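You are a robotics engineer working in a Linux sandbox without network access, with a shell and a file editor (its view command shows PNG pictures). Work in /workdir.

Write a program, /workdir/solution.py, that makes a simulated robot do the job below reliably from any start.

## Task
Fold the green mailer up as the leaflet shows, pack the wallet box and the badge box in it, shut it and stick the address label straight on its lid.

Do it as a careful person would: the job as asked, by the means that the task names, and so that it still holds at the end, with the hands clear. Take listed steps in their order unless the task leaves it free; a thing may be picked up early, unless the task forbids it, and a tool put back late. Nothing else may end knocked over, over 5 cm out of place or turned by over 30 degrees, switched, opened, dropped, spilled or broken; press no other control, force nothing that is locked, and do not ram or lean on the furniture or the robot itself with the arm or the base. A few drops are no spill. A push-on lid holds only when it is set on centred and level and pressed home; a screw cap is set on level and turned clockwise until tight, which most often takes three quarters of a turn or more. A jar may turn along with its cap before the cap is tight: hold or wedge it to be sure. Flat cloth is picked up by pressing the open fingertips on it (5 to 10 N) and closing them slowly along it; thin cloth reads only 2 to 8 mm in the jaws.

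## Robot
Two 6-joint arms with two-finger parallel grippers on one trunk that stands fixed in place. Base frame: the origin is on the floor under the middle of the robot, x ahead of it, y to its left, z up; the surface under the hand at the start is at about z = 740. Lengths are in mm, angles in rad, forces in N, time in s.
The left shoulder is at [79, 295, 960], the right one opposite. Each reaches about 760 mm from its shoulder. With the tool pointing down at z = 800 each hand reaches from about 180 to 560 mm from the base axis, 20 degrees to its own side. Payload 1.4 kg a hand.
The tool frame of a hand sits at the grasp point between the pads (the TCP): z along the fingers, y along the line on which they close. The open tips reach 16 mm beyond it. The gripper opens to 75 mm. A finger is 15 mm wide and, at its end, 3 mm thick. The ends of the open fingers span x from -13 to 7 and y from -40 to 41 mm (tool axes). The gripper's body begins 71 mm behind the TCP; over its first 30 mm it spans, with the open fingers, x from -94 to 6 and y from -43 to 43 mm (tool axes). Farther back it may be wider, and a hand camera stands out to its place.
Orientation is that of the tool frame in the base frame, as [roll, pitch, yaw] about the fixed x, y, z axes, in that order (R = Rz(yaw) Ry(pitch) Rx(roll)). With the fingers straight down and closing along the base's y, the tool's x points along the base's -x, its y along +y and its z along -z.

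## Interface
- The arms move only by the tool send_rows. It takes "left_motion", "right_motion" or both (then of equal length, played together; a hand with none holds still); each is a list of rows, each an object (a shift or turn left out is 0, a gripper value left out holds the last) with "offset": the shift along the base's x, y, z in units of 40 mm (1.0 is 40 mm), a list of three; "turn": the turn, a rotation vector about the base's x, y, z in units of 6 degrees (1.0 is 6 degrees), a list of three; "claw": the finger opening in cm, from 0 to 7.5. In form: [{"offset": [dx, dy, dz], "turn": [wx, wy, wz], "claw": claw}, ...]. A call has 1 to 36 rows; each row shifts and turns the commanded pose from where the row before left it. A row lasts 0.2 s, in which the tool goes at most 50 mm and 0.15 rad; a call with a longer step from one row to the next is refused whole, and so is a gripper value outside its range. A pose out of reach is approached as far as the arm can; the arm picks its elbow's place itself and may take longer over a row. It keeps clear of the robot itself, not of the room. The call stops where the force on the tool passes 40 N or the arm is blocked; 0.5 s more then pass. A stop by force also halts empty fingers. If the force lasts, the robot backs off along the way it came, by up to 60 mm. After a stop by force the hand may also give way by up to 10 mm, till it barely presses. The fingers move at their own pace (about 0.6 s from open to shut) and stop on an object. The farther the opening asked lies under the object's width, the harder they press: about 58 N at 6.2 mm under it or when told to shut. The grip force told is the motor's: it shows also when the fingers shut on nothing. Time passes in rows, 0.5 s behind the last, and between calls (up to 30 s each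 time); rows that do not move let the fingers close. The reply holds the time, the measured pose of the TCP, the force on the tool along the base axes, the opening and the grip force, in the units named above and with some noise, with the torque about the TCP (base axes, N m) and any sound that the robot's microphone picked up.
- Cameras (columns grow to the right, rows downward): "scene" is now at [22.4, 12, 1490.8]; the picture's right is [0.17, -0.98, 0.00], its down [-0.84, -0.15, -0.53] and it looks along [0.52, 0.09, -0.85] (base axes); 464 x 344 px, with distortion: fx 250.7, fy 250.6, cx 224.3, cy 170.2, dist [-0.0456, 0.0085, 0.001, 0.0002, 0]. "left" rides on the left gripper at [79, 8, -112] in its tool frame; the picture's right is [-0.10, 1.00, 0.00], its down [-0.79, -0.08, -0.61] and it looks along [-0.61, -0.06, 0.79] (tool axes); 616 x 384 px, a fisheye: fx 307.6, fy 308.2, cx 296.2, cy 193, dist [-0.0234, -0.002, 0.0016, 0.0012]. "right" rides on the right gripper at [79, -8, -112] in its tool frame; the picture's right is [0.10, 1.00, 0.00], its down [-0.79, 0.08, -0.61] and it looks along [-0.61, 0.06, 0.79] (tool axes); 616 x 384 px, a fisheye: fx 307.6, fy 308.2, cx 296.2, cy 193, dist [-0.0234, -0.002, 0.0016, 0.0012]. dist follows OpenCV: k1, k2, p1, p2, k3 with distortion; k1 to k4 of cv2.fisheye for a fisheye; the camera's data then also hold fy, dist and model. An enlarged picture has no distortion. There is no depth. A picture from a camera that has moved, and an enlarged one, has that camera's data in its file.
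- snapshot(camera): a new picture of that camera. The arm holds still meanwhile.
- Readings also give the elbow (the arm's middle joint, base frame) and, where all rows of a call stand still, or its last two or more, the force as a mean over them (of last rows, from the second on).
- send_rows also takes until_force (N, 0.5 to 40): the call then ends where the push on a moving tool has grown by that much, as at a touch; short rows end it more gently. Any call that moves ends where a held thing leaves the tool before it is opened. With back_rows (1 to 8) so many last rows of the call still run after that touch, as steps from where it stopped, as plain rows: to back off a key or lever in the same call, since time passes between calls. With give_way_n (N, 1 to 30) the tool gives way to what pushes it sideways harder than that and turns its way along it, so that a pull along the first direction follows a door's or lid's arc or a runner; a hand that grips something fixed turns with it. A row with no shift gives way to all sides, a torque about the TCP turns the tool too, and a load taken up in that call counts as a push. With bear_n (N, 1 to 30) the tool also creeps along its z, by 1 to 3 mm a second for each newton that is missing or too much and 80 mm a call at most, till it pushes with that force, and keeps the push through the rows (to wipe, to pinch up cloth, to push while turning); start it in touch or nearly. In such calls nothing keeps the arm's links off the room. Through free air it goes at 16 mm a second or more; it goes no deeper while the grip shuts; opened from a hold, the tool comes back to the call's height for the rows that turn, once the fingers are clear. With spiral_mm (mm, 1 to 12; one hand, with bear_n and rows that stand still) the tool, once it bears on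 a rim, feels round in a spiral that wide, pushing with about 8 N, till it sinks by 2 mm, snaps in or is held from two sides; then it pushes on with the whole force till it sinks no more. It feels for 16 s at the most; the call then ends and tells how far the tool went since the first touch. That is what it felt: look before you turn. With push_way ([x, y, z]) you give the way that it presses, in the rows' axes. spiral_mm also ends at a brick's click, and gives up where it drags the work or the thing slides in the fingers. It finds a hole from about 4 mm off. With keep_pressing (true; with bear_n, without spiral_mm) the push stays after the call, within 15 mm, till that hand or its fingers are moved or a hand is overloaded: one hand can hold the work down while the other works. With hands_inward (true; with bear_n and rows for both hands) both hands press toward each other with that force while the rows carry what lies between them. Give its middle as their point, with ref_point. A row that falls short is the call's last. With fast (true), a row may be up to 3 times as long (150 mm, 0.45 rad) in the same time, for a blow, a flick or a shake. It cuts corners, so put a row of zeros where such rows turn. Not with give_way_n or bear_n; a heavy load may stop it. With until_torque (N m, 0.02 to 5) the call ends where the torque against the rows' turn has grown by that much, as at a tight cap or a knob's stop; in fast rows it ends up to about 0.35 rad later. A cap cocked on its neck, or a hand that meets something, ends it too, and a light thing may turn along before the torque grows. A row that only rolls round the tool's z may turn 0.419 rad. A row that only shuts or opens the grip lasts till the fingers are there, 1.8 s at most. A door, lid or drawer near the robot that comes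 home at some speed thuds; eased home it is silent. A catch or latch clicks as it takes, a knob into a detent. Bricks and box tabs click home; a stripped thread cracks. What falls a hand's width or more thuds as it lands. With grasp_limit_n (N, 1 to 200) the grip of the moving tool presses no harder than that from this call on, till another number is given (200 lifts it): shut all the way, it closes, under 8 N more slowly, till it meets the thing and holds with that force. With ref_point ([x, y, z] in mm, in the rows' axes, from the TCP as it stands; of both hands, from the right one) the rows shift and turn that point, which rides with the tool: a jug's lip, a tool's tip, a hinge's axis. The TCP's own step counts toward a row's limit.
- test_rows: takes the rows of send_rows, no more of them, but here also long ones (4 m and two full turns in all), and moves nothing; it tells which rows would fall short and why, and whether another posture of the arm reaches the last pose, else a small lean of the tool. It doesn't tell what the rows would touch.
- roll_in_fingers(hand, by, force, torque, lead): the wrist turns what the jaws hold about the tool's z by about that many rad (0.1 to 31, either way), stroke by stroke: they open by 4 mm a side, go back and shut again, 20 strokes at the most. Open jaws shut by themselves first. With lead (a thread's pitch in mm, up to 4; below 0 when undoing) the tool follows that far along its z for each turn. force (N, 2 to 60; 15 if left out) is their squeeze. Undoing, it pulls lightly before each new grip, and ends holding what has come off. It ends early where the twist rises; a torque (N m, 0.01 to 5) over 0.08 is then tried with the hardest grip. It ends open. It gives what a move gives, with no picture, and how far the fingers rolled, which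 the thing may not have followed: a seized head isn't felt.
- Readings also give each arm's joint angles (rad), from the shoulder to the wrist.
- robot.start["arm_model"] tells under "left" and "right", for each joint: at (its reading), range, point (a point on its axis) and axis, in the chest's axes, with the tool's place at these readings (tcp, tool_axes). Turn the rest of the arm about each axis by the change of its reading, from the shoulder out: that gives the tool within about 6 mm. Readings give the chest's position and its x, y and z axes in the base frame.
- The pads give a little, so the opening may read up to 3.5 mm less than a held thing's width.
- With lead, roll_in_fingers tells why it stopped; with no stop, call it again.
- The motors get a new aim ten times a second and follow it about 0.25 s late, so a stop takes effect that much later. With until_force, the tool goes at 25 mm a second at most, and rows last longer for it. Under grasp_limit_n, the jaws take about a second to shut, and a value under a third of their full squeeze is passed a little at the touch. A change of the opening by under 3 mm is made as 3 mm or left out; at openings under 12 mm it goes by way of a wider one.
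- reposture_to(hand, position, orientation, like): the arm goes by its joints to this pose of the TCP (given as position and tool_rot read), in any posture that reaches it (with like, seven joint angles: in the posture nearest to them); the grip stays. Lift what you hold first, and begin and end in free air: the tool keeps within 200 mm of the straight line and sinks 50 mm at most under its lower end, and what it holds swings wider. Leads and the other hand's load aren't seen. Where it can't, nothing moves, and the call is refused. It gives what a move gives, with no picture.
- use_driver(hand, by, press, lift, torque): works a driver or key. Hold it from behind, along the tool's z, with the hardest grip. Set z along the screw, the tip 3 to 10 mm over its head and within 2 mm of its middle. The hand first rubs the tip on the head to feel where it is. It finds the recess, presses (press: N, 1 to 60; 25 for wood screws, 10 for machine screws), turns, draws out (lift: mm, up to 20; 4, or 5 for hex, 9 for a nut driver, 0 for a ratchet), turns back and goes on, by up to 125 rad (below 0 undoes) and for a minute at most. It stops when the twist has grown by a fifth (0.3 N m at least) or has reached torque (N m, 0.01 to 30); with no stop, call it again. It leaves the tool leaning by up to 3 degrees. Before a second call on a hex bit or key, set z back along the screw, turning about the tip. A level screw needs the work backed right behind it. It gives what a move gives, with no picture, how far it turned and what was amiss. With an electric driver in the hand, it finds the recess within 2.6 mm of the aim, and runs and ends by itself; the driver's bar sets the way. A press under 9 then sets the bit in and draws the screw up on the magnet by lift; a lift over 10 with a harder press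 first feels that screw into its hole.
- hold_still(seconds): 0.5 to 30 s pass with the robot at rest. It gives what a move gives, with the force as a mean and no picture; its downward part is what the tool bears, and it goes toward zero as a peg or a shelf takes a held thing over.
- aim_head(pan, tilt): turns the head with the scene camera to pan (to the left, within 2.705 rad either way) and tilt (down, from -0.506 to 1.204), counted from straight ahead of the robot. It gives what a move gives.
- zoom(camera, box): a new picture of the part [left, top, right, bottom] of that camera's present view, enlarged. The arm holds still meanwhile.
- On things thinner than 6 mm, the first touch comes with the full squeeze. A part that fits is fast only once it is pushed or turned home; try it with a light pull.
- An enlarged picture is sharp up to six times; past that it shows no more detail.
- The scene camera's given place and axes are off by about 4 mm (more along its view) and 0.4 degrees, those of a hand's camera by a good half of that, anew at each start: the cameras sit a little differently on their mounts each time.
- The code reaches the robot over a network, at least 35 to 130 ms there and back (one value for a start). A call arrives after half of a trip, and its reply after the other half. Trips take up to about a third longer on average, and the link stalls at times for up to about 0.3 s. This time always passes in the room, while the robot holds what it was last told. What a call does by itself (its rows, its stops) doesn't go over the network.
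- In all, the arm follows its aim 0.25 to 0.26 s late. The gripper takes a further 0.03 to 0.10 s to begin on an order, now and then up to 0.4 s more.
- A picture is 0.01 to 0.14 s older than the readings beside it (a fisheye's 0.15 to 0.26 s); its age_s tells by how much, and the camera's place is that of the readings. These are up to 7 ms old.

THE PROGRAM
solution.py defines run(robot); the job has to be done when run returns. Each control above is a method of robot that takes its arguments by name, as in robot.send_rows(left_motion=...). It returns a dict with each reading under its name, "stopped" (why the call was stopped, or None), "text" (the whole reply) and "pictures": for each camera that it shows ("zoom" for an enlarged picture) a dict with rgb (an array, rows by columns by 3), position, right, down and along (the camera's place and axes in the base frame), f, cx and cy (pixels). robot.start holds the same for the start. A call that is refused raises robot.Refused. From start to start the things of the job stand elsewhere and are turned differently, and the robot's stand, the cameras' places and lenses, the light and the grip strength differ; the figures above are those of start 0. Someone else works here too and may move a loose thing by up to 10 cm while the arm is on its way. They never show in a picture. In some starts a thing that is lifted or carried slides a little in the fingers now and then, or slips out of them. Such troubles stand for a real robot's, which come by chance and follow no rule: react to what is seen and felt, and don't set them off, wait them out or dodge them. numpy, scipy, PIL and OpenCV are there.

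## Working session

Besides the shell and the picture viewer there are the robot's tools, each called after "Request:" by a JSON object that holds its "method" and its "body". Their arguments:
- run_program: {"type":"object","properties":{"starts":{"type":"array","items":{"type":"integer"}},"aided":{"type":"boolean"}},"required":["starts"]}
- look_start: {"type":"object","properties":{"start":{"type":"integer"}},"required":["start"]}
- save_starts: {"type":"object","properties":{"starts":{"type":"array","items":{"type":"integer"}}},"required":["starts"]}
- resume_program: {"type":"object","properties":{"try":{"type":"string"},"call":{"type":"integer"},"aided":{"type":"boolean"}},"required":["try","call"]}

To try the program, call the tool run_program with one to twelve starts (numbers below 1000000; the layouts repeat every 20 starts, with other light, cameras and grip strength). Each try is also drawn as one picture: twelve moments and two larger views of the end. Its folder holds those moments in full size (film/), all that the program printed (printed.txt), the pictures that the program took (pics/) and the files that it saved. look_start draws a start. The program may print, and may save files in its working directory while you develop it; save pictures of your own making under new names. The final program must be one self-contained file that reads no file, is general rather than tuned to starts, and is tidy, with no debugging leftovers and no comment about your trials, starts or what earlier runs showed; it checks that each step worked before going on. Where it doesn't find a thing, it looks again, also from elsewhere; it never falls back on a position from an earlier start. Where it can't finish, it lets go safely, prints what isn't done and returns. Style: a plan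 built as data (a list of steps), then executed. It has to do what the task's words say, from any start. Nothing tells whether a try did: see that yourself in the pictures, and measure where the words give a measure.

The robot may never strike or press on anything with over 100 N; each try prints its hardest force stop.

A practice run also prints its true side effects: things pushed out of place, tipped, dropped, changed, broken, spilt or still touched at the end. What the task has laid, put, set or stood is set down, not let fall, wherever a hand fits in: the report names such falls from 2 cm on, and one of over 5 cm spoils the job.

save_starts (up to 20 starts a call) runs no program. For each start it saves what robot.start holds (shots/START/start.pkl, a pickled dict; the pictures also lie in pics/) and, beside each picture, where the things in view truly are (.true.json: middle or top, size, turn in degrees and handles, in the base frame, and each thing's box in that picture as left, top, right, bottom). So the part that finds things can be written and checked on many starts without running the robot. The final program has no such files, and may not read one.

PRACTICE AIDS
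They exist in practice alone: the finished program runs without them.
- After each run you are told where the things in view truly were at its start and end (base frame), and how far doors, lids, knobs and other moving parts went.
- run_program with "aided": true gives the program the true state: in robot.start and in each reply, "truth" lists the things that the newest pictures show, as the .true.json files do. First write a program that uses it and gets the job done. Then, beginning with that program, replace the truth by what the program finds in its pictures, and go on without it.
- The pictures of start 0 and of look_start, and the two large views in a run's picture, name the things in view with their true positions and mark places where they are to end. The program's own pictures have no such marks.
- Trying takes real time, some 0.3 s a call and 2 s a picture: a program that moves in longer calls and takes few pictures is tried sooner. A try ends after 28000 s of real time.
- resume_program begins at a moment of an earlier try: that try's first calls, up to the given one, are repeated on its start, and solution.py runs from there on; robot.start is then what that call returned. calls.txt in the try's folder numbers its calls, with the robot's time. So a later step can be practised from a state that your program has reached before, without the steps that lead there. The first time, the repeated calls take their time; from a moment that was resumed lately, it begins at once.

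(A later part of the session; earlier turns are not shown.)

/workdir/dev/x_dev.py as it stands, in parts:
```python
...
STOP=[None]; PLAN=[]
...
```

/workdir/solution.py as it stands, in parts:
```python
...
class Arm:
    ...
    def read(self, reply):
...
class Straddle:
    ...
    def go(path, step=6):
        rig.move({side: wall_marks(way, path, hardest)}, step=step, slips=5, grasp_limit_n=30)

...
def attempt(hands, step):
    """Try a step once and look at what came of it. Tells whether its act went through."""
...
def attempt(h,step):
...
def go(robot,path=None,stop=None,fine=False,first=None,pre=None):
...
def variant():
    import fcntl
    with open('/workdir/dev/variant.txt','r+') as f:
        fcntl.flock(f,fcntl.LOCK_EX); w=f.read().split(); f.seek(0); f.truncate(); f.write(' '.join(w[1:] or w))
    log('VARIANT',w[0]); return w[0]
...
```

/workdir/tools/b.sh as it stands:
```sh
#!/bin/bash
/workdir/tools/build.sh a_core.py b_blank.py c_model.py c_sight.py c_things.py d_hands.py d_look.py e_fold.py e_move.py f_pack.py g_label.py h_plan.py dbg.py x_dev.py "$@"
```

```bash
cd /workdir; cat dev/f_pack.py
```

```text
# ---------------------------------------------------------------- packing

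def box_routes(start, stops, goal, tilt=0):
    """Poses of a box on its way through some stops to a goal, where it is tilted, for each way round that it can turn."""
    places = np.array([start[:3, 3], *stops, goal[:3, 3]])
    lengths = np.linalg.norm(np.diff(places, axis=0), axis=1)
    places = np.vstack([places[:1]] + [np.linspace(a, b, int(length / 45) + 2)[1:]
                                       for a, b, length in zip(places, places[1:], lengths)])
    gone = np.r_[0, np.linalg.norm(np.diff(places[:, :2], axis=0), axis=1).cumsum()]
    shares = np.minimum(gone / max(gone[-1] - 150, gone[-1] / 2, 1), 1)
    least = wrap(yaw_of(goal) - yaw_of(start), 180)
    return [pose(places, turn(goal[:3, 0], shares * tilt) @ turn(UP, yaw_of(start) + shares * by))
            for by in (least, least - 180 * np.sign(least))]


def plan_carry(hands, name, routes):
    """The ease of the best grasp and route for a box, and the tool's poses along it."""
    width = GOODS[name][1]
    rots = np.concatenate([turn((0, 1, 0), face * np.arange(-30, 51, 10)) @ pointing(face=(face, 0, 0)) for face in (1, -1)])
    grasps = hand_on(rots, (0, 0, 5) + 6 * rots[:, :, 2] * (1, 1, 0))
    options = []
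    for route in routes:
        paths = route @ grasps[:, None]
        scores = hands.rate("left", np.concatenate([raised(paths[:, :1], 30), paths], 1),
                            [75, 75] + [width + 4] * (len(route) - 1), touched=(name, "front wall", "back wall", "lid"))
        merits = np.minimum(scores, 0.8) - 0.2 * rots[:, 2, 2] - 0.01 * len(options)
        options.append((merits.max(), scores[merits.argmax()], paths[merits.argmax()]))
    return max(options, key=lambda option: option[0])[1:]


def carry_box(hands, name, path):
    """Take a box across its width, carry it low and set it down. If it meets something, put it back."""
    rig, arm, width = hands.rig, hands.arms["left"], GOODS[name][1]

    def check_grip():
        if abs(arm.width - width) > 5:
            raise Trouble(f"the {name} isn't between the fingers")

    grasp = come_over(hands, name, raised(path[0], 30), 75) @ path[0]
    rig.move({"left": [raised(grasp, 22)]}, step=8)
    rig.settle("left", 3, 2)
    rig.move({"left": [grasp, Mark(grasp, 0, rows=7)]}, step=10, grasp_limit_n=16)
    try:
        check_grip()
        rig.move({"left": list(path[1:-2])}, step=16)
        rig.settle("left", 2, 2)
        check_grip()
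        rig.move({"left": [path[-2], Mark(path[-1], force=-1.5 * UP)]}, step=8)
    except Trouble:
        if abs(arm.width - width) < 5:
            gone = np.linalg.norm(path[:, :3, 3] - arm.tool()[:3, 3], axis=1).argmin()
            rig.move({"left": [*path[:gone][::-1], path[0], Mark(path[0], 75, rows=5), raised(path[0], 30)]}, step=12)
        raise
    rig.move({"left": [Mark(path[-1], width + 8, rows=4), raised(path[-1], 20), path[-3]]}, step=8)


def pack(hands, name):
    """Lay a box in the middle of the mailer, on top of what is there."""
    m, start = hands.mailer, hands.things[name].frame
    stops = [start[:3, 3] + 28 * UP] + [m.at("base", *p) for p in ((-215, -20, 32), (-160, -20, 76), (0, -8, 76), (0, 5, 48))]
    score, path = plan_carry(hands, name, box_routes(start, stops, m.place @ pose((0, 13, hands.floor + 7)), 13))
    hands.need(score, f"pack the {name}")
    carry_box(hands, name, path)


# ---------------------------------------------------------------- shutting

def pinch_lid(hands, side, shapes, other):
    """Hold the upright lid by reaching over its flat wing."""
    way = WAY[side]
    fingers = turn(UP, way * np.arange(-10, 61, 10)) @ (-way, 0, 0)
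    grasps = np.concatenate([hand((way * 59, y, CARD / 2), fingers, face * np.cross(fingers, UP))
                             for face in (1, -1) for y in (145, 160, 172)])
    paths = np.stack([shapes[0].frames["lid"] @ grasps @ pose((0, 0, -d)) for d in (95, 45, 0, 0)], 1)
    scores = hands.rate(side, paths, [36, 36, 36, 3], shapes[:1] * 3 + [shapes[-4]], ("lid", f"{side} wing"), other)
    hands.need(scores.max(), "hold the lid")
    outside, _, grasp, _ = paths[scores.argmax()]
    hands.travel(side, outside, 36)
    hands.rig.move({side: [grasp, Mark(grasp, 0, rows=5), Mark(grasp, force=-6 * UP, rows=4)]}, step=12, grasp_limit_n=50)
    return [Mark(grasp, rows=3), Mark(grasp, 36, rows=4), outside]


# The front fingertip's way round the crease of a wing or the flap: outward and forward of the crease, the opening,
# the fold's angle and the push for each 100 mm of crease.
# The flap is folded less far, as it is its spring against the front wall that keeps the lid shut.
TAB_IN = [(38, 10, 10, 20, 2.6), (35, 20, 14, 37, 3), (27, 29, 28, 55, 2.8), (14, 35, 42, 73, 2.2), (0, 36, 46, 93, 2)]
WING_HOME = [(-20, 33, 43, 123, 1.8), (-38, 31, 39, 140, 1.5), (-38, 18, 21, 158, 0), (-38, 65, 72, 100, 0), (30, 65, 72, 92, 0)]
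FLAP_HOME = [(-14, 35, 45, 113, 1.8), (-16, 34, 42, 116, 1), (-16, 65, 72, 90, 0), (45, 65, 72, 70, 0)]


def fold_tab(hands, side, tab):
    """Funnel a wing or the flap between the jaws, one finger behind the lid, and squeeze it toward the lid."""
    m, rig, holder = hands.mailer.folded({"lid": min(hands.mailer.angles["lid"], 6)}), hands.rig, OTHER[side]
    _, _, at, out = PANELS[tab]
    along, length = np.cross(out, UP), 1.5 if tab == "flap" else 0.9
    start = min(m.angles[tab], 35) if tab == "flap" else m.angles[tab]
    first = [(*(turn(UP, start) @ (r, -off, 0))[:2], 10, start, 0) for r, off in ((60, 30), (38, 14))]
    moments = np.array(first + [moment for moment in TAB_IN if moment[3] > start + 8]
                       + (FLAP_HOME if tab == "flap" else WING_HOME))
    shapes, widths = [m.folded({tab: angle}) for angle in moments[:, 3]], moments[:, 2]
    # A wing is pushed near the lid's own crease, and a little farther than its own way, as the lid gives.
    shift = (WAY[side] * 15, 0, 0) if tab == "flap" else (0, -8, 0) + np.outer(4 * (moments[:, 3] < 80), UP)
    places = carry(m.frames["lid"], at + shift + moments[:, :2] @ (out, UP))
    fingers = turn(UP, np.arange(-45, 46, 7.5)) @ -out
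    rots = m.frames["lid"][:3, :3] @ np.concatenate([turn(along, slant) @ pointing(fingers, face * np.cross(fingers, UP))
                                                     for slant in (0, -12, 12) for face in (1, -1)])
    forward = rots[:, None, :, 1] * np.sign(rots[:, None, :, 1] @ m.way(UP, "lid"))[..., None]
    paths = holding(rots[:, None], TIP, places - forward * widths[:, None] / 2)
    scores = hands.rate(side, paths, widths, shapes, (tab, "lid"))
    best = (np.minimum(scores, 1.1) - np.linspace(0, 0.15, len(scores))).argmax()
    hands.need(scores[best], f"fold the {tab}")
    filled = filling(hands.arms[side], paths[best], 45)
    hands.draw_back(side)
    if tab == "flap":
        leave = pinch_lid(hands, holder, shapes, filled)
    else:
        hold, room = hands.find_hold(holder, [(0, 2), (-20, 2), (20, 2)], shapes, filled)
        hands.need(room, "hold the mailer down")
        hands.press(holder, hold, 11)
        leave = [Mark(hold.tool, rows=2), raised(hold.tool, 25)]
    marks = [Mark(tool, width, shape.way(UP, tab) * push * length, gradual=True)
             for tool, width, shape, push in zip(paths[best], widths, shapes, moments[:, 4])]
    hands.travel(side, marks[0].tool, widths[0])
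    rig.follow({side: marks[1:-3]}, most=7 if tab == "flap" else 4, slips=2, grasp_limit_n=15)
    if abs(hands.arms[side].miss() @ m.way(UP, "lid")) > 18:
        raise Trouble(f"the fingertip has slid off the {tab}")
    rig.move({side: [marks[-3]._replace(rows=4)]}, slips=2)
    rig.wait(12)
    rig.move({side: [marks[-2]._replace(rows=5), marks[-1]]}, step=10, slips=2)
    hands.mailer = shapes[-1]
    hands.draw_back(side)
    rig.move({holder: leave}, step=15)


def side_holds(mailer, side, outward=80):
    """Poses in which the open fingertips stand on the top of a side wall, clear of the lid's way."""
    way = WAY[side]
    return np.array([holding(mailer.place[:3, :3] @ turn((0, 1, 0), way * lean) @ pointing(face=(-way, 0, 0)),
                             (7, 0, 16), mailer.at("base", way * outward, 0, WALL + 5 * np.tan(np.radians(lean))))
                     for lean in (15, 22, 30)])


# The jaws astride the lid's front edge: the angles of lid and flap, the hand's tilt, the opening,
# the y of the back fingertip on the lid, and the pushes across the lid and along it toward its crease.
LID_OVER = [(lid, 75, 0, 75, 180, push, 0) for lid, push in ((15, 1.5), (32, 2), (46, 2.3), (59, 2.4), (45, 0), (32, 0))]
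LID_IN = [(58, 126, 26, 30, 176, 1.6, 1.6), (63, 126, 29, 30, 176, 2, 1.4), (68, 126, 32, 30, 176, 2.2, 1.2),
          (74, 100, 12, 48, 178, 2.6, 0), (80, 92, 5, 75, 179, 3, 0), (87, 90, 3, 75, 179, 3, 0)]
LID_BACK = [(42, 122, 16, 43, 172, 0, 1.5), (28, 122, 2, 42, 172, -0.5, 1.5), (14, 122, -10, 42, 172, -0.7, 1.5),
            (24, 72, -10, 75, 182, 0, 0)]
# The same while the lid stays as it is: without its angle, and with the tilt counted from that.
FLAP_IN = [(75, -42, 49, 193, 1.1, 0), (80, -41, 49, 187, 1, 1.3), (92, -39, 46, 181, 0.9, 2.2), (104, -37, 42, 177, 0.9, 2.6),
           (116, -34, 36, 176, 0.9, 2.4), (126, -31, 30, 176, 1.1, 1.8)]
FLAP_BACK = [(55, -28, 75, 193, 0, 0), (75, -26, 63, 192, 0, 0), (95, -22, 56, 188, 0, 0.5), (112, -21, 49, 180, 0, 1.5)]


def plan_lid(hands, side, moments):
    m, way, holder = hands.mailer, WAY[side], OTHER[side]
    moments = np.array([(min(m.angles["lid"], 52), m.angles["flap"], *moments[0][2:5], 0, 0)] * 3 + moments)
    shapes, widths = [m.folded({"lid": lid, "flap": flap}) for lid, flap in moments[:, :2]], moments[:, 3]
    offs, lifts = np.r_[6, 6, 2, np.zeros(len(moments) - 3)], np.r_[50, np.zeros(len(moments) - 1)]
    leans = turn((1, 0, 0), moments[:, 2]) @ UP @ m.place[:3, :3].T
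    paths = []
    for x in (0, 20):
        places = [shape.at("lid", way * x, y, -off) for shape, y, off in zip(shapes, moments[:, 4], offs)] + lifts[:, None] * leans
        for lean in range(0, 51, 10):
            for face in (1, -1):
                rots = m.place[:3, :3] @ turn((1, 0, 0), moments[:, 2]) @ turn((0, 1, 0), way * lean) @ pointing(face=(face, 0, 0))
                back = rots[:, :, 1] * np.sign(rots[:, :, 1] @ m.way((0, 1, 0)))[:, None]
                paths.append(holding(rots, TIP, places - back * widths[:, None] / 2 - 5.5 * np.sin(np.radians(lean)) * rots[:, :, 2]))
    paths, holds, options = np.array(paths), side_holds(m, holder), []
    rooms = hands.rate(holder, np.stack([raised(holds, 25), holds, holds, holds], 1), 50, [m, *shapes[2::len(shapes) // 3][:3]],
                       (*closed_side(holder), f"{holder} wing", "lid"))
    for index, (hold, room) in enumerate(zip(holds, rooms)):
        scores = hands.rate(side, paths, widths, shapes, ("lid", "flap"), filling(hands.arms[holder], hold, 50))
        best = (np.minimum(scores, 1) - np.linspace(0, 0.1, len(scores))).argmax()
        options.append((min(scores[best], room, 0.9), -index, paths[best]))
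    score, index, path = max(options, key=lambda option: option[:2])
    marks = [Mark(tool, width, shape.way((0, -along, across), "lid"), gradual=True)
             for tool, shape, width, (across, along) in zip(path, shapes, widths, moments[:, 5:])]
    return score, side, -index, marks


def astride_lid(hands, moments):
    """Hold the mailer by a side wall and set the other hand astride the lid's edge. Gives that hand and its marks."""
    score, side, index, marks = max((plan_lid(hands, side, moments) for side in SIDES), key=lambda option: option[0])
    hands.need(score, "lower the lid")
    holder = OTHER[side]
    hands.draw_back(side)
    for outward in (78, 74, 71):
        hands.press(holder, Mark(side_holds(hands.mailer, holder, outward)[index], 50), 17)
        if hands.arms[holder].miss()[2] < 6:
            break
        hands.let_go(holder, 45)
    hands.travel(side, *marks[0][:2])
    hands.rig.settle(side, 2.5, 2)
    hands.rig.move({side: marks[1:3]}, step=10)
    return side, marks[3:]


def bend_lid(hands):
    """Bend the lid part of the way down, which takes its wings inside the side walls."""
    m, rig = hands.mailer, hands.rig
    side, marks = astride_lid(hands, [moment for moment in LID_OVER if moment[0] > min(m.angles["lid"] + 5, 31)])
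    rig.move({side: marks[:-2]}, step=8)
    rig.follow({side: [marks[-3]]}, most=3)
    jammed = hands.arms[side].miss() @ unit(marks[-3].force) > 10
    rig.wait(0.5 if jammed else 10)
    rig.move({side: [*marks[-2:], raised(marks[-1].tool, 50)]}, step=10)
    if jammed:
        hands.mailer = m.folded({wing: m.angles[wing] - 4 for wing in ("left wing", "right wing")})
        raise Trouble("a wing stands on its side wall")
    hands.mailer = m.folded({"lid": 36, "left wing": 90, "right wing": 90})


def refold_flap(hands):
    """After a tuck that missed: catch the flap by its edge, fold it again and bend the lid back up by it."""
    m, rig = hands.mailer, hands.rig
    lid = min(m.angles["lid"], 53)
    side, marks = astride_lid(hands, [(lid, flap, lid + tilt, *rest) for flap, tilt, *rest in FLAP_BACK] + LID_BACK)
    rig.follow({side: [mark._replace(rows=3) for mark in marks[:-1]]}, every_way=True, most=3, slips=2, grasp_limit_n=14)
    rig.wait(10)
    rig.move({side: [marks[-1]._replace(rows=6), raised(marks[-1].tool, 50)]}, step=10, slips=2)
    hands.mailer = m.folded({"lid": 34, "flap": 72})


def tuck_lid(hands):
    """Push the flap in, pinch it to the lid and lower both, so that the flap passes inside the front wall.

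    The lid is pressed against its spring first: else the push on the flap would turn the lid and not the flap."""
    m, rig = hands.mailer, hands.rig
    rest = min(m.angles["lid"], 52)
    lid, (flap, tilt, *grip, _, _) = np.clip(rest + 15, 48, 56), FLAP_IN[0]
    side, marks = astride_lid(hands, [(rest, flap, rest + tilt, *grip, 0.3, 0)]
                              + [(lid, flap, lid + tilt, *more) for flap, tilt, *more in FLAP_IN] + LID_IN)
    rig.follow({side: [mark._replace(rows=2) for mark in marks[1:-3]]}, every_way=True, most=3, slips=2, grasp_limit_n=14)
    if hands.arms[side].miss()[2] < -9:
        raise Trouble("the lid doesn't come down")
    rig.move({side: [*marks[-3:], marks[-1]._replace(force=-14 * UP, rows=6)]}, step=6, slips=2)
    rig.wait(10)
    hands.mailer = m.folded({"lid": 80, "flap": 95})


def press_lid(hands):
    """Press the lid home near its front edge, which wedges its flap behind the front wall."""
    m = hands.mailer
    shut = m.folded({"lid": 90, "flap": 90})
    rots = ROTATIONS[ROTATIONS[:, 2, 2] < -0.8]
    paths = np.stack([hand_on(rots, place) for place in (m.at("lid", 0, 185, 0) + 20 * UP, shut.at("lid", 0, 185, 0))], 1)
    merits = {side: np.minimum(hands.rate(side, paths, 0, [m, shut], ("lid", "flap")), 1) - 2 * rots[:, 2, 2] for side in SIDES}
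    side = max(SIDES, key=lambda side: merits[side].max())
    above, down = paths[merits[side].argmax()]
    hands.need(merits[side].max() + 2 * down[2, 2], "press the lid home")
    force = min(22, strongest(hands.arms[side], down))
    hands.travel(side, above)
    hands.rig.move({side: [Mark(down, force=-2 * UP, rows=4), Mark(down, force=-force * UP, rows=4)]}, step=8)
    hands.rig.wait(10)
    hands.rig.move({side: [Mark(down, rows=10), Mark(raised(down, 10), rows=10), raised(down, 40)]}, step=8)
    hands.mailer, hands.floor = shut, WALL
```

```bash
cd /workdir; cat dev/h_plan.py; cat dev/x_dev.py; cat dev/dbg.py
```

```text
# ---------------------------------------------------------------- the plan

class Step(NamedTuple):
    """Something to do: the act with its arguments, and how to see and to tell that it is done.

    done gets the hands and the number of tries made; without it, a step is done once its act has gone through."""
    what: str
    act: tuple
    done: object = None
    creases: tuple = ()
    place: tuple = None
    see: tuple = ()
    tries: int = 4


def folded(least, relent=0):
    """The check that one of some creases is folded as far as given; each try lowers the demand by some degrees."""
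    return lambda hands, tries: any(hands.mailer.angles[name] >= angle - relent * tries for name, angle in least.items())


def edge_lifted(side):
    """The check that a finger can get under a side's outer edge, or that its wall is up already."""
    def check(hands, tries):
        height = hands.mailer.at(f"{side} inner wall", WAY[side] * 206, 0)[2] - TABLE
        return height >= 10 - 3.5 * tries or hands.mailer.angles[f"{side} outer wall"] >= 15
    return check


def parked(name):
    return lambda hands, tries: parking(hands, name, hands.things[name].frame[:3, 3]) < 25 * (1 + tries)


def packed(name):
    return lambda hands, tries: name not in hands.things


def latched(wall):
    return lambda hands, tries: wall in hands.latched


def ready_to_tuck(hands, tries):
    lid, flap = hands.mailer.angles["lid"], hands.mailer.angles["flap"]
    return lid >= 62 or (lid <= 50 + 3 * tries and flap >= 57 - 2 * tries)


def pressed_home(hands, tries):
    return tries > 0 and hands.mailer.angles["lid"] >= 86


def label_on_lid(hands, tries):
    return np.linalg.norm(gap(hands.label, hands.mailer.place @ ON_LID)[:3]) < 40


def make_plan():
    """The steps in groups. Within a group, a step that has come undone is done again."""
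    middle, ears = (410, 10, -90), [f"{side} {end} ear" for side in SIDES for end in ("front", "back")]
    plan = [
        [Step("find the things and where the hands truly are", (survey,))],
        [Step(f"slide the {name} aside", (park, name), parked(name), see=(find_boxes,)) for name in GOODS],
        [Step("crease the front wall", (lift_edge, "front wall", (-30, 30, -45, 45), 45),
              folded({"front wall": 18}, 1), ("front wall",), (365, 20, -80)),
         Step("crease the left wing", (lift_edge, "left wing", (14,), 40),
              folded({"left wing": 15, "back wall": 30}, 1), ("left wing",), (365, 20, -80)),
         Step("stand the back wall up", (swing_wall, "back wall"),
              folded({"back wall": 76}, 3), ("back wall", "lid", "left wing", "right wing"), (380, 20, -80))],
        [Step("stand the front wall up", (swing_wall, "front wall"),
              folded({"front wall": 82}, 3), ("front wall", "left front ear", "right front ear"), (420, 15, -100))],
        [Step(f"fold the {ear} in", (fold_ear, *ear.split()[:2]), folded({ear: 72}, 3), (ear,), (395, 10, -90)) for ear in ears]]
    for side in SIDES:
        outer, _, inner = walls = tuple(side_walls(side))
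        plan.append([
            Step(f"crease the {inner}", (lift_edge, inner, (25, -25), 30, 0.5), edge_lifted(side), (inner,), middle),
            *(Step(f"tip the {end} wall upright", (tip_wall, end), folded({f"{end} wall": least}, 4), (f"{end} wall",), middle)
              for end, least in (("back", 75), ("front", 80)) if side == "left"),
            Step(f"close the {side} side", (close_side, side), latched(outer), walls + tuple(ears), middle)])
    plan += [[Step(f"pack the {name}", (pack, name), packed(name), place=(385, 10, -90), see=(partial(look_for_box, name=name),))] for name in GOODS]
    bend = Step("bend the lid down", (bend_lid,), folded({"lid": 29}, 0.5), ("lid",), middle, (look_at_lid,))
    tuck = Step("tuck the flap in", (tuck_lid,), folded({"lid": 62}), ("lid",), middle, (look_at_lid,))
    press = Step("press the lid home", (press_lid,), pressed_home, ("lid",), middle, (look_at_lid,))
    lay = Step("lay the label on the lid", (lay_label,), label_on_lid, ("lid",), middle, (look_for_label,))
    smooth = Step("smooth the label down", (smooth_label,), None, ("lid",), middle, (look_for_label, look_at_lid))
    refold = Step("fold the flap again", (refold_flap,), ready_to_tuck, ("lid",), middle, (look_at_lid,))
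    tabs = [Step(f"fold the {tab}", (fold_tab, side, tab), done, (tab, "lid"), middle) for side, tab, done in (
        ("right", "flap", None), ("right", "flap", folded({"flap": 26, "lid": 27})),
        *((side, f"{side} wing", folded({f"{side} wing": 89, "lid": 29}, 2)) for side in SIDES))]
    return plan + [[*tabs, bend, refold, tuck, press], [lay, smooth, bend, refold, tuck, press._replace(done=folded({"lid": 86}))]]


def survey(hands):
    hands.rig.move({side: [Mark(hands.home(side), 0)] * 2 for side in SIDES})
    find_blank(hands)
    calibrate(hands)
    find_label(hands)
    find_boxes(hands)


def attempt(hands, step):
    """Try a step once and look at what came of it. Tells whether its act went through."""
    before, through = hands.mailer, True
    try:
        for _ in range(4):
            if step.place is None or hands.pinch or not make_room(hands, step.place, *step.act):
                break
            hands.clear()
            look(hands)
        before = hands.mailer
        step.act[0](hands, *step.act[1:])
    except Trouble as trouble:
        print(f"Trying to {step.what}: {trouble}.")
        through = False
    hands.clear(upset=not through)
    if before is not None:
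        look(hands, before, step.creases)
    for see in step.see:
        see(hands)
    return through


def execute(hands, plan):
    """Work the groups off, taking each from the plan when all its steps are done."""
    while plan:
        tries, through = dict.fromkeys((step.what for step in plan[0]), 0), set()
        while step := next((step for step in plan[0] if not (
                step.done(hands, tries[step.what]) if step.done else step.what in through)), None):
            if tries[step.what] == step.tries:
                raise Trouble(f"{step.tries} tries to {step.what} have failed")
            for arm in hands.arms.values():
                arm.shunned = arm.shunned if tries[step.what] else []
            tries[step.what] += 1
            if attempt(hands, step):
                through.add(step.what)
        del plan[0]


def run(robot):
    hands, plan = Hands(Rig(robot)), make_plan()
    try:
        execute(hands, plan)
        print("The mailer is packed, shut and labelled.")
    except (Trouble, robot.Refused) as trouble:
        hands.clear(upset=True)
        print(f"Stopped, as {trouble}. Not done: {'; '.join(step.what for group in plan for step in group)}.")

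FINE=[False]
_move=Rig.move
def _logged(rig,paths,step=30.0,slips=0,**o):
    o['slips']=slips
    fr=sys._getframe(1); tag=fr.f_code.co_name
    n=len(next(iter(paths.values())))
    groups=[{s:p[i:i+1] for s,p in paths.items()} for i in range(n)] if FINE[0] and tag not in('travel','press','let_go') else [paths]
    for g in groups:
        try: _move(rig,g,step,**o)
        finally:
            for s in g:
                if tag not in('travel','let_go','press') or np.linalg.norm(rig.arms[s].miss())>9: brief(rig,s,tag)
Rig.move=_logged
_last=['']
def brief(rig,side,tag):
    a=rig.arms[side]; F=inv(HANDS[0].mailer.place) if HANDS else np.eye(4); R=F[:3,:3]; I=lambda v:','.join(str(int(round(x))) for x in v)
    now=set(re.sub(r'\.\d','',rig.robot.angles()).replace(', ',',').replace('] ',']').split()); d=' '.join(sorted(now-set(_last[0]))); _last[0]=now
    log(rig.robot.calls,tag[:5],side[0],I(carry(F,a.tip())),'m'+I(R@a.miss()),'f'+I(R@a.push()),f'w{a.width:.0f}',d)
import re
HANDS=[]
_need=Hands.need
def need(h,score,what):
    if type(h) is Hands: log('  need',what,round(float(score),2))
    _need(h,score,what)
Hands.need=need
TN={n:n for n in PANELS}|{'flap':'tuck flap','left wing':'left lid wing','right wing':'right lid wing'}
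short=lambda n:''.join(w[0] for w in n.split()).upper()
PICS=[]
_best=Fit.best
def best(f,shifts):
    r=_best(f,shifts); PICS.append((f.view,r[0],r[1])); return r
Fit.best=best
def seen(h,tag,c0,m=None):
    R=h.rig.robot; t=R.truth
    tr={n:t[TN[n]]['now'] for n in PANELS if 'now' in t.get(TN[n],{}) and t[TN[n]]['call']>c0}
    m=t.get('green mailer',{})
    old=getattr(h,'_ang',{}); h._ang=dict(h.mailer.angles)
    log(tag,' '.join(f"{short(n)}={a:.0f}"+(f"({tr[n]:.0f})" if n in tr and abs(tr[n]-a)>3 else '' if n in tr else '?') for n,a in h.mailer.angles.items() if abs(a-old.get(n,0))>3 or abs(tr.get(n,a)-a)>10),h.mailer.place[:2,3].round(),round(yaw_of(h.mailer.place)),m.get('centre'),m.get('yaw'),'fit',','.join(f'{p[1]*1000:.0f}' for p in PICS))
    if PICS:
        v=PICS[-1][0]; v.mailer=(h.mailer.place,h.mailer.angles); keep(v,f'{R.calls:03d}{tag}')
    PICS.clear()
def wrap_look(f,tag):
    def g(h,*a):
        c0=h.rig.robot.calls
        try: f(h,*a)
        finally: seen(h,tag,c0)
    return g
look=wrap_look(look,'SEEN'); look_at_lid=wrap_look(look_at_lid,'LID')
def off(h,name,place,per=180):
    t=h.rig.robot.truth.get(name)
    log('AT',name,place[:2,3].round(),round(yaw_of(place)),t and (place[:2,3]-t['centre'][:2]).round(),t and round(wrap(yaw_of(place)-t['yaw'],per),1),t and t['tilt'])
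_fb=find_box
def find_box(h,n): _fb(h,n); off(h,n,h.things[n].frame)
_fl=find_label
def find_label(h): _fl(h); off(h,'address label',h.label,360)
_co=come_over
def come_over(h,n,tool,claw):
    if type(h) is not Hands: return _co(h,n,tool,claw)
    c=h.rig.robot.calls; _l=h.rig.look
    def lk(cam): v=_l(cam); keep(v,f'{c:03d}over'); return v
    h.rig.look=lk
    try: d=_co(h,n,tool,claw)
    finally: del h.rig.look
    log('  over',gap(h.things[n].frame,d@h.things[n].frame)*[1,1,1,57,57,57]); return d
_match=match
def match(view,votes,corners,guess):
    r=_match(view,votes,corners,guess); fr=sys._getframe(1)
    if fr.f_code.co_name=='aim_label':
        L=fr.f_locals; R=L['rig'].robot; t=R.truth.get('address label'); M=R.truth.get('green mailer'); keep(view,f'{R.calls:03d}aim')
        log('  AIM',R.calls,L['view'].camera,'fit',round(L['misfit'],3),'share',round(r[1],2),'seen',carry(inv(L['mailer'].place),r[0][:3,3]),round(wrap(yaw_of(r[0])-yaw_of(L['mailer'].place),180),1),
            'true',*((carry(inv(flat(*M['centre'][:2],M['yaw'])),t['centre']),round(wrap(t['yaw']-M['yaw'],180),1),t['tilt'],R.calls-t['call'],'M',M['centre'],M['yaw'],L['mailer'].place[:2,3],round(yaw_of(L['mailer'].place),1)) if t and M else ()))
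    return r
_drag=drag
def drag(h,goal):
    if type(h) is Hands: log('  DRAG to',goal[:2,3].round(),round(yaw_of(goal)))
    _drag(h,goal)
_attempt=attempt
STOP=[None]; PLAN=[]
def attempt(h,step):
    R=h.rig.robot
    if STOP[0] and STOP[0] in step.what: raise Trouble('STOP')
    if h.mailer is not None: HANDS[:]=[h]; h.left_groups=len(PLAN); save(f'{R.calls:03d}',rig=h.rig,hands=h)
    log('==',R.calls,step.what,f"t{R.last.get('clock',0):.0f} cpu{time.process_time():.0f}")
    ok=_attempt(h,step)
    if step.what.startswith('find'): log('edges',h.near,h.left,'leaflet',h.things['leaflet'].frame[:2,3],round(yaw_of(h.things['leaflet'].frame))); keep(h.rig.scene,'scene')
    if 'pack' in step.what or 'label' in step.what:
        n='address label' if 'label' in step.what else step.act[1]; t=R.truth.get(n); M=R.truth.get('green mailer')
        if t and M: log('  IN',n,carry(inv(flat(*M['centre'][:2],M['yaw'])),t['centre']),wrap(t['yaw']-M['yaw'],180),t['tilt'],t['foot_top_z'])
    return ok
def print(*a): log('PRINT',*a); sys.stdout.write(' '.join(map(str,a))[:150]+'\n')
def go(robot,path=None,stop=None,fine=False,first=None,pre=None):
    STOP[0]=stop; FINE[0]=fine; PLAN[:]=make_plan()
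    h=resume(robot,path) if path else Hands(Rig(Spy(robot)))
    if path: del PLAN[:-h.left_groups]
    while first and first not in PLAN[0][0].what: del PLAN[0][0]
    if pre: pre(h)
    try: execute(h,PLAN); print('DONE')
    except (Trouble,robot.Refused) as t: h.clear(); print('STOPPED',t)
    except Exception as e: log(traceback.format_exc()); print('CRASH',repr(e))
    h.left_groups=len(PLAN); save(f'{h.rig.robot.calls:03d}x',rig=h.rig,hands=h)
    if PLAN: away(h)
def store(h,name): save(name,rig=h.rig,hands=h)
def resume(robot,path):
    d=restore(robot,path); rig=d['rig']
    for s,a in rig.arms.items():
        if not hasattr(a,'wanted'):
            j=a.chain(np.zeros(6))[1]; a.shoulder=np.r_[j[0,:2],j[1,2]]; a.wanted=np.zeros(3); a.claw=a.width
    for s,a in rig.arms.items(): a.shunned=getattr(a,'shunned',[]); a.adrift=getattr(a,'adrift',False); a.posture=list(robot.start[s+'_joint angles'])
    if not hasattr(rig,'head_error'):
        P=inv(rig.scene_error)@rig.scene.pose; rig.scene.told=P; rig.scene.camera='scene'; rig.head_error=inv(P)@rig.scene.pose; rig.pan=0
    h=d.get('hands') or Hands(rig,Mailer(d['blank'])); HANDS[:]=[h]
    h.latched=getattr(h,'latched',set(n for s in SIDES if h.mailer.angles[s+' outer wall']>80 for n in (*closed_side(s),'front wall','back wall'))); h.mailer=h.mailer.folded(dict.fromkeys(h.latched,89)); h.room=AMPLE; h.pinch=getattr(h,'pinch',None); h.floor=getattr(h,'floor',CARD); h.near=getattr(h,'near',290); h.left=getattr(h,'left',594)
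    h.things={n:Solid(s.name,s.frame,s.outline,s.low,s.high) for n,s in h.things.items()}; h.mailer=Mailer(h.mailer.place,h.mailer.angles)
    return h
def true_things(h):
    t=h.rig.robot.truth
    for n in ('wallet box','badge box','label feeder'):
        if n in t: x=t[n]; h.things[n]=block(n,flat(*x['centre'][:2],x['yaw']),x['size'])
def shot(h,name,side=None,pts=None):
    m=h.mailer; pts=carry(m.place,[(-110,-70,0),(-110,70,90),(110,70,0),(110,-70,90)] if pts is None else pts)
    keep(h.rig.zoom(h.rig.scene,pts),name+'_s'); log('  shot',name,h.rig.robot.angles())
    if side: keep(h.rig.look(side),name+'_h')
def variant():
    import fcntl
    with open('/workdir/dev/variant.txt','r+') as f:
        fcntl.flock(f,fcntl.LOCK_EX); w=f.read().split(); f.seek(0); f.truncate(); f.write(' '.join(w[1:] or w))
    log('VARIANT',w[0]); return w[0]
def away(h):
    h.rig.robot.aim_head(pan=2.5,tilt=-0.4)


# ---------------------------------------------------------------- development only
import sys, pickle, time, traceback
np.set_printoptions(precision=1, suppress=True, linewidth=200)
LOG = open('log.txt', 'w', buffering=1)
def log(*a):
    LOG.write(' '.join(map(str, a)) + '\n')
class Spy:
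    def __init__(s, robot, calls=0):
        s._r = robot; s.start = robot.start; s.Refused = robot.Refused; s.calls = calls; s.truth = {}; s.last = {}
        s.eat(robot.start)
    def eat(s, r):
        for t in r.get('truth') or []: s.truth[t['name'].replace('green mailer ', '')] = dict(t, call=s.calls)
        s.last = r
    def __getattr__(s, name):
        f = getattr(s._r, name)
        def g(**kw):
            r = f(**kw); s.calls += 1; s.eat(r)
            extra = [l for l in r['text'].split('\n') if any(w in l for w in ('sound', 'heard', 'click', 'reach', 'stopped', 'thud', 'left the'))]
            if extra: log('   !', s.calls, extra)
            return r
        return g
    def angles(s):
        short = lambda n: ''.join(w[0] for w in n.split()).upper() if n != 'left outer wall' or True else n
        out = ' '.join(f"{short(n)}={t['now']:.1f}" for n, t in sorted(s.truth.items()) if 'now' in t and t['call'] == s.calls and abs(t['now']) > 0.3)
        m = s.truth.get('green mailer')
        return out + (f" M={m['centre']} {m['yaw']} t{m['tilt']}" if m else '')
def state(rig, side, tag='', frame=None):
    a = rig.arms[side]; F = np.eye(4) if frame is None else inv(frame); R = F[:3, :3]
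    log(f'[{rig.robot.calls}]', tag, side[0], 'tip', carry(F, a.tip()), 'miss', R @ a.miss(), 'push', R @ a.push(), f'w{a.width:.0f}', rig.robot.angles())
import types
_m = types.ModuleType('sol'); sys.modules['sol'] = _m
def _register():
    for k, v in list(globals().items()):
        if isinstance(v, type) and v.__module__ in (__name__, 'sol', 'builtins') and k not in ('Spy',) and not k.startswith('_'):
            try: v.__module__ = 'sol'; setattr(_m, k, v)
            except TypeError: pass
def save(name, **things):
    _register()
    rig = things['rig']; robot = rig.robot; rig.robot = None
    pickle.dump(dict(things, calls=robot.calls), open(name + '.pkl', 'wb')); rig.robot = robot
def restore(robot, path):
    _register()
    d = pickle.load(open('/workdir/runs/' + path + '.pkl', 'rb'))
    d['rig'].robot = Spy(robot, d['calls'])
    return d
def keep(view, name):
    cv2.imwrite(name + '.png', view.rgb[:, :, ::-1])
    pickle.dump({k: v for k, v in view.__dict__.items()}, open(name + '.view', 'wb'))
```

```bash
cd /workdir; cat > dev/e45.py <<'EOF'
def pre(h):
    S={s.what:s for s in PLAN[0]}
    for w in variant().split(','):
        attempt(h,S[{'t':'tuck the flap in','r':'fold the flap again','p':'press the lid home'}[w]])
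def run(robot): go(robot,'113_start705/537',first='bend',pre=pre,stop='lay the label')
EOF
tools/b.sh e45.py; python3 -c "import ast;ast.parse(open('solution.py').read())"
```

```text
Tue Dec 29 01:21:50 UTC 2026
```

Request:
{"method": "resume_program", "body": {"try": "113_start705", "call": 537, "aided": true}}

```text
start 705: the program ran to its end; ended at 2059 s after 42 calls; force stops 0; side effects: none; picture: runs/115_start705/film.png
truly, at the start (base frame, mm): green mailer middle [334.0, 62.0, 741.0], turned -57.0 degrees; wallet box middle [323.0, 293.0, 749.0], turned 141.0 degrees; green mailer inside top [338.0, 64.0, 743.0], turned -57.0 degrees; badge box middle [627.0, 306.0, 748.0], turned -71.0 degrees; address label middle [329.0, -351.0, 815.0], turned -79.0 degrees; green mailer left back ear middle [346.0, 191.0, 741.0], turned to 0.0 degrees (shut 90.0, open 0.0); green mailer left wall top middle [256.0, 185.0, 741.0], turned to -0.0 degrees (shut 90.0, open 0.0); green mailer left inner wall middle [239.0, 212.0, 741.0], turned to -0.0 degrees (shut 90.0, open 0.0); green mailer left outer wall middle [274.0, 158.0, 741.0], turned to -0.0 degrees (shut 90.0, open 0.0); green mailer right front ear middle [322.0, -67.0, 741.0], turned to -0.0 degrees (shut 90.0, open 0.0); green mailer left lid wing middle [420.0, 227.0, 741.0], turned to 0.0 degrees (shut 90.0, open 0.0); green mailer front wall middle [266.0, 19.0, 741.0], turned to 0.0 degrees (shut 90.0, open 0.0); green mailer back wall middle [403.0, 106.0, 741.0], turned to -0.0 degrees (shut 90.0, open 0.0); green mailer right outer wall middle [395.0, -33.0, 741.0], turned to -0.0 degrees (shut 90.0, open 0.0); green mailer right wall top middle [413.0, -61.0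, 741.0], turned to -0.0 degrees (shut 90.0, open 0.0); green mailer left front ear middle [212.0, 106.0, 741.0], turned to -0.0 degrees (shut 90.0, open 0.0)
truly, at the end (base frame, mm): address label middle [329.0, -351.0, 815.0], turned -79.0 degrees; label feeder middle [369.0, -343.0, 777.0], turned -79.0 degrees; green mailer left wall top middle [394.0, 181.0, 800.0], turned to 92.2 degrees (shut 90.0, open 0.0); green mailer left outer wall middle [394.0, 184.0, 771.0], turned to 89.5 degrees (shut 90.0, open 0.0); green mailer left inner wall middle [395.0, 177.0, 772.0], turned to 87.1 degrees (shut 90.0, open 0.0); green mailer left lid wing middle [397.0, 171.0, 777.0], turned to 95.0 degrees (shut 90.0, open 0.0); hanger bar middle [425.0, -746.0, 746.0], turned 180.0 degrees; green mailer lid middle [403.0, 101.0, 798.0], turned to 91.4 degrees (shut 90.0, open 0.0); green mailer front wall middle [351.0, 96.0, 771.0], turned to 89.2 degrees (shut 90.0, open 0.0); green mailer tuck flap middle [354.0, 96.0, 770.0], turned to 88.2 degrees (shut 90.0, open 0.0); green mailer back wall middle [453.0, 106.0, 771.0], turned to 91.2 degrees (shut 90.0, open 0.0)
truly, parts that move: green mailer left back ear turns from 90 (shut) to 0 (open) degrees: 0 at the start, 0 to 0 on the way, 0 at the end; green mailer left wall top turns from 90 (shut) to 0 (open) degrees: -0 at the start, -0 to 92.2 on the way, 92.2 at the end; green mailer left inner wall turns from 90 (shut) to 0 (open) degrees: -0 at the start, -0 to 87.1 on the way, 87.1 at the end; green mailer left outer wall turns from 90 (shut) to 0 (open) degrees: -0 at the start, -0 to 90.4 on the way, 89.5 at the end; green mailer right front ear turns from 90 (shut) to 0 (open) degrees: -0 at the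 start, -0 to 89.4 on the way, 89.4 at the end; green mailer left lid wing turns from 90 (shut) to 0 (open) degrees: 0 at the start, 0 to 95 on the way, 95 at the end; green mailer front wall turns from 90 (shut) to 0 (open) degrees: 0 at the start, 0 to 89.6 on the way, 89.2 at the end; green mailer back wall turns from 90 (shut) to 0 (open) degrees: -0 at the start, -0 to 91.3 on the way, 91.2 at the end
STOPPED STOP
```

```bash
cd /workdir; cat runs/115_start705/log.txt | cut -c1-220
```

```text
VARIANT t
== 537 tuck the flap in t1918 cpu0
  need lower the lid 0.9
539 bear l -85,-2,59 m1,2,2 f1,1,-17 w50 BW=90 FW=89 L=44 LIW=87 LLW=95 LOW=90 LWT=92 M=[402,101,741]-84 RFE=89 RIW=84 RLW=94 RWT=94 TF=73 t0
541 settl r 20,-32,172 m2,-2,-1 f0,0,0 w49 
542 settl r 22,-34,169 m0,0,2 f1,0,1 w49 
543 astri r 22,-29,122 m0,-1,-4 f-1,0,-1 w49 
544 follo r 23,-40,100 m-1,2,6 f1,-1,2 w49 L=58 ROW=89
545 follo r 23,-39,101 m0,1,5 f1,-1,3 w49 L=57
546 follo r 22,-38,102 m0,0,4 f2,-1,3 w49 L=55
547 follo r 18,-31,107 m4,-3,-5 f0,1,0 w49 TF=76
548 follo r 19,-30,107 m3,-3,-4 f0,1,-1 w49 TF=77
549 follo r 24,-35,101 m-2,2,1 f0,1,-1 w49 TF=78
550 follo r 26,-30,98 m-3,3,0 f-1,2,-2 w46 L=56 TF=88
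551 follo r 26,-28,98 m-3,2,1 f-1,2,-2 w46 TF=90
552 follo r 25,-23,96 m-3,1,0 f-2,3,-2 w41 L=57 TF=104
553 follo r 25,-20,93 m-2,2,2 f-1,3,-1 w35 L=58 TF=116
554 follo r 24,-17,93 m-2,2,3 f-1,2,0 w28 L=59 TF=131
555 follo r 24,-17,91 m-2,1,2 f-1,2,0 w28 L=60
556 follo r 24,-19,87 m-2,0,1 f-1,1,0 w28 L=64
557 follo r 23,-20,85 m-1,-1,-3 f-2,2,-1 w28 L=66
558 tuck_ r 29,-54,57 m-7,1,11 f0,-2,-9 w75 L=91 TF=88
560 clear r 58,-58,86 m-1,2,6 f1,-1,3 w75 L=78 M=[403,101,741]-84 TF=99
562 clear l -96,-1,102 m0,-1,1 f-1,0,1 w50 BW=91 LOW=89
SEEN L=69(78) F=69(99) [399. 103.] -84 [403.0, 101.0, 741.0] -84.0 fit 24,24
LID L=83(78) F=95(99) [399. 103.] -84 [403.0, 101.0, 741.0] -84.0 fit 23,18
== 568 press the lid home t2008 cpu13
  need press the lid home 1.0
570 press l 0,-23,56 m0,1,7 f0,0,-19 w0 L=91 ROW=89 TF=88
572 press l 3,-21,102 m-3,0,2 f0,0,2 w0 
SEEN L=90 F=90 [399. 103.] -84 [403.0, 101.0, 741.0] -84.0 fit 25,25
LID F=95(88) [399. 103.] -84 [403.0, 101.0, 741.0] -84.0 fit 18,18
PRINT STOPPED STOP
```

```bash
cd /workdir; cat > dev/e45.py <<'EOF'
def pre(h):
    S={s.what:s for s in PLAN[0]}
    for w in variant().split(','):
        if w=='L': STOP[0]=None; continue
        attempt(h,S[{'t':'tuck the flap in','r':'fold the flap again','p':'press the lid home','b':'bend the lid down'}[w]])
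def run(robot): go(robot,'113_start705/537',first='bend',pre=pre,stop='lay the label')
EOF
echo "t,L p,r,t" > dev/variant.txt; tools/b.sh e45.py
```

```text
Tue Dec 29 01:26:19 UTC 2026
```

Request:
{"method": "resume_program", "body": {"try": "113_start705", "call": 537, "aided": true}}

```text
start 705: the program ran to its end; ended at 2422 s after 160 calls; force stops 0; side effects: none; picture: runs/116_start705/film.png
truly, at the start (base frame, mm): green mailer middle [334.0, 62.0, 741.0], turned -57.0 degrees; wallet box middle [323.0, 293.0, 749.0], turned 141.0 degrees; green mailer inside top [338.0, 64.0, 743.0], turned -57.0 degrees; badge box middle [627.0, 306.0, 748.0], turned -71.0 degrees; address label middle [329.0, -351.0, 815.0], turned -79.0 degrees; green mailer left back ear middle [346.0, 191.0, 741.0], turned to 0.0 degrees (shut 90.0, open 0.0); green mailer left wall top middle [256.0, 185.0, 741.0], turned to -0.0 degrees (shut 90.0, open 0.0); green mailer left inner wall middle [239.0, 212.0, 741.0], turned to -0.0 degrees (shut 90.0, open 0.0); green mailer left outer wall middle [274.0, 158.0, 741.0], turned to -0.0 degrees (shut 90.0, open 0.0); green mailer right front ear middle [322.0, -67.0, 741.0], turned to -0.0 degrees (shut 90.0, open 0.0); green mailer left lid wing middle [420.0, 227.0, 741.0], turned to 0.0 degrees (shut 90.0, open 0.0); green mailer front wall middle [266.0, 19.0, 741.0], turned to 0.0 degrees (shut 90.0, open 0.0); green mailer back wall middle [403.0, 106.0, 741.0], turned to -0.0 degrees (shut 90.0, open 0.0); green mailer right outer wall middle [395.0, -33.0, 741.0], turned to -0.0 degrees (shut 90.0, open 0.0); green mailer right wall top middle [413.0, -61.0, 741.0], turned to -0.0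 degrees (shut 90.0, open 0.0); green mailer left front ear middle [212.0, 106.0, 741.0], turned to -0.0 degrees (shut 90.0, open 0.0)
truly, at the end (base frame, mm): address label middle [495.0, 33.0, 801.0], turned -104.0 degrees; label feeder middle [371.0, -340.0, 777.0], turned -78.0 degrees; hanger bar middle [425.0, -746.0, 746.0], turned 180.0 degrees; green mailer left wall top middle [514.0, 135.0, 800.0], turned to 92.2 degrees (shut 90.0, open 0.0); green mailer left outer wall middle [515.0, 138.0, 771.0], turned to 89.5 degrees (shut 90.0, open 0.0); green mailer left inner wall middle [513.0, 131.0, 772.0], turned to 87.1 degrees (shut 90.0, open 0.0)
truly, parts that move: green mailer left back ear turns from 90 (shut) to 0 (open) degrees: 0 at the start, 0 to 0 on the way, 0 at the end; green mailer left wall top turns from 90 (shut) to 0 (open) degrees: -0 at the start, -0 to 92.2 on the way, 92.2 at the end; green mailer left inner wall turns from 90 (shut) to 0 (open) degrees: -0 at the start, -0 to 87.1 on the way, 87.1 at the end; green mailer left outer wall turns from 90 (shut) to 0 (open) degrees: -0 at the start, -0 to 90.4 on the way, 89.5 at the end; green mailer right front ear turns from 90 (shut) to 0 (open) degrees: -0 at the start, -0 to 89.4 on the way, 89.4 at the end; green mailer left lid wing turns from 90 (shut) to 0 (open) degrees: 0 at the start, 0 to 95 on the way, 95 at the end; green mailer front wall turns from 90 (shut) to 0 (open) degrees: 0 at the start, 0 to 89.6 on the way, 89.3 at the end; green mailer back wall turns from 90 (shut) to 0 (open) degrees: -0 at the start, -0 to 91.2 on the way, 91.2 at the end
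Trying to lay the label on the lid: the label isn't between the fingers.
Trying to lay the label on the lid: the label isn't between the fingers.
DONE
```

Request:
{"method": "resume_program", "body": {"try": "113_start705", "call": 537, "aided": true}}

```text
start 705: the program ran to its end; ended at 2214 s after 92 calls; force stops 0; side effects: none; picture: runs/117_start705/film.png
truly, at the start (base frame, mm): green mailer middle [334.0, 62.0, 741.0], turned -57.0 degrees; wallet box middle [323.0, 293.0, 749.0], turned 141.0 degrees; green mailer inside top [338.0, 64.0, 743.0], turned -57.0 degrees; badge box middle [627.0, 306.0, 748.0], turned -71.0 degrees; address label middle [329.0, -351.0, 815.0], turned -79.0 degrees; green mailer left back ear middle [346.0, 191.0, 741.0], turned to 0.0 degrees (shut 90.0, open 0.0); green mailer left wall top middle [256.0, 185.0, 741.0], turned to -0.0 degrees (shut 90.0, open 0.0); green mailer left inner wall middle [239.0, 212.0, 741.0], turned to -0.0 degrees (shut 90.0, open 0.0); green mailer left outer wall middle [274.0, 158.0, 741.0], turned to -0.0 degrees (shut 90.0, open 0.0); green mailer right front ear middle [322.0, -67.0, 741.0], turned to -0.0 degrees (shut 90.0, open 0.0); green mailer left lid wing middle [420.0, 227.0, 741.0], turned to 0.0 degrees (shut 90.0, open 0.0); green mailer front wall middle [266.0, 19.0, 741.0], turned to 0.0 degrees (shut 90.0, open 0.0); green mailer back wall middle [403.0, 106.0, 741.0], turned to -0.0 degrees (shut 90.0, open 0.0); green mailer right outer wall middle [395.0, -33.0, 741.0], turned to -0.0 degrees (shut 90.0, open 0.0); green mailer right wall top middle [413.0, -61.0, 741.0], turned to -0.0 degrees (shut 90.0, open 0.0); green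 mailer left front ear middle [212.0, 106.0, 741.0], turned to -0.0 degrees (shut 90.0, open 0.0)
truly, at the end (base frame, mm): address label middle [329.0, -351.0, 815.0], turned -79.0 degrees; label feeder middle [369.0, -343.0, 777.0], turned -79.0 degrees; green mailer left wall top middle [394.0, 181.0, 800.0], turned to 92.2 degrees (shut 90.0, open 0.0); green mailer left outer wall middle [394.0, 185.0, 771.0], turned to 89.5 degrees (shut 90.0, open 0.0); green mailer left inner wall middle [395.0, 178.0, 772.0], turned to 87.1 degrees (shut 90.0, open 0.0); green mailer left lid wing middle [397.0, 171.0, 777.0], turned to 95.1 degrees (shut 90.0, open 0.0); hanger bar middle [425.0, -746.0, 746.0], turned 180.0 degrees; green mailer lid middle [403.0, 102.0, 798.0], turned to 91.5 degrees (shut 90.0, open 0.0); green mailer front wall middle [351.0, 96.0, 771.0], turned to 89.2 degrees (shut 90.0, open 0.0); green mailer tuck flap middle [354.0, 97.0, 770.0], turned to 88.1 degrees (shut 90.0, open 0.0); green mailer back wall middle [453.0, 107.0, 771.0], turned to 91.2 degrees (shut 90.0, open 0.0)
truly, parts that move: green mailer left back ear turns from 90 (shut) to 0 (open) degrees: 0 at the start, 0 to 0 on the way, 0 at the end; green mailer left wall top turns from 90 (shut) to 0 (open) degrees: -0 at the start, -0 to 92.2 on the way, 92.2 at the end; green mailer left inner wall turns from 90 (shut) to 0 (open) degrees: -0 at the start, -0 to 87.1 on the way, 87.1 at the end; green mailer left outer wall turns from 90 (shut) to 0 (open) degrees: -0 at the start, -0 to 90.4 on the way, 89.5 at the end; green mailer right front ear turns from 90 (shut) to 0 (open) degrees: -0 at the start, -0 to 89.5 on the way, 89.4 at the end; green mailer left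 lid wing turns from 90 (shut) to 0 (open) degrees: 0 at the start, 0 to 95.3 on the way, 95.1 at the end; green mailer front wall turns from 90 (shut) to 0 (open) degrees: 0 at the start, 0 to 91.3 on the way, 89.2 at the end; green mailer back wall turns from 90 (shut) to 0 (open) degrees: -0 at the start, -0 to 91.3 on the way, 91.2 at the end
STOPPED STOP
```

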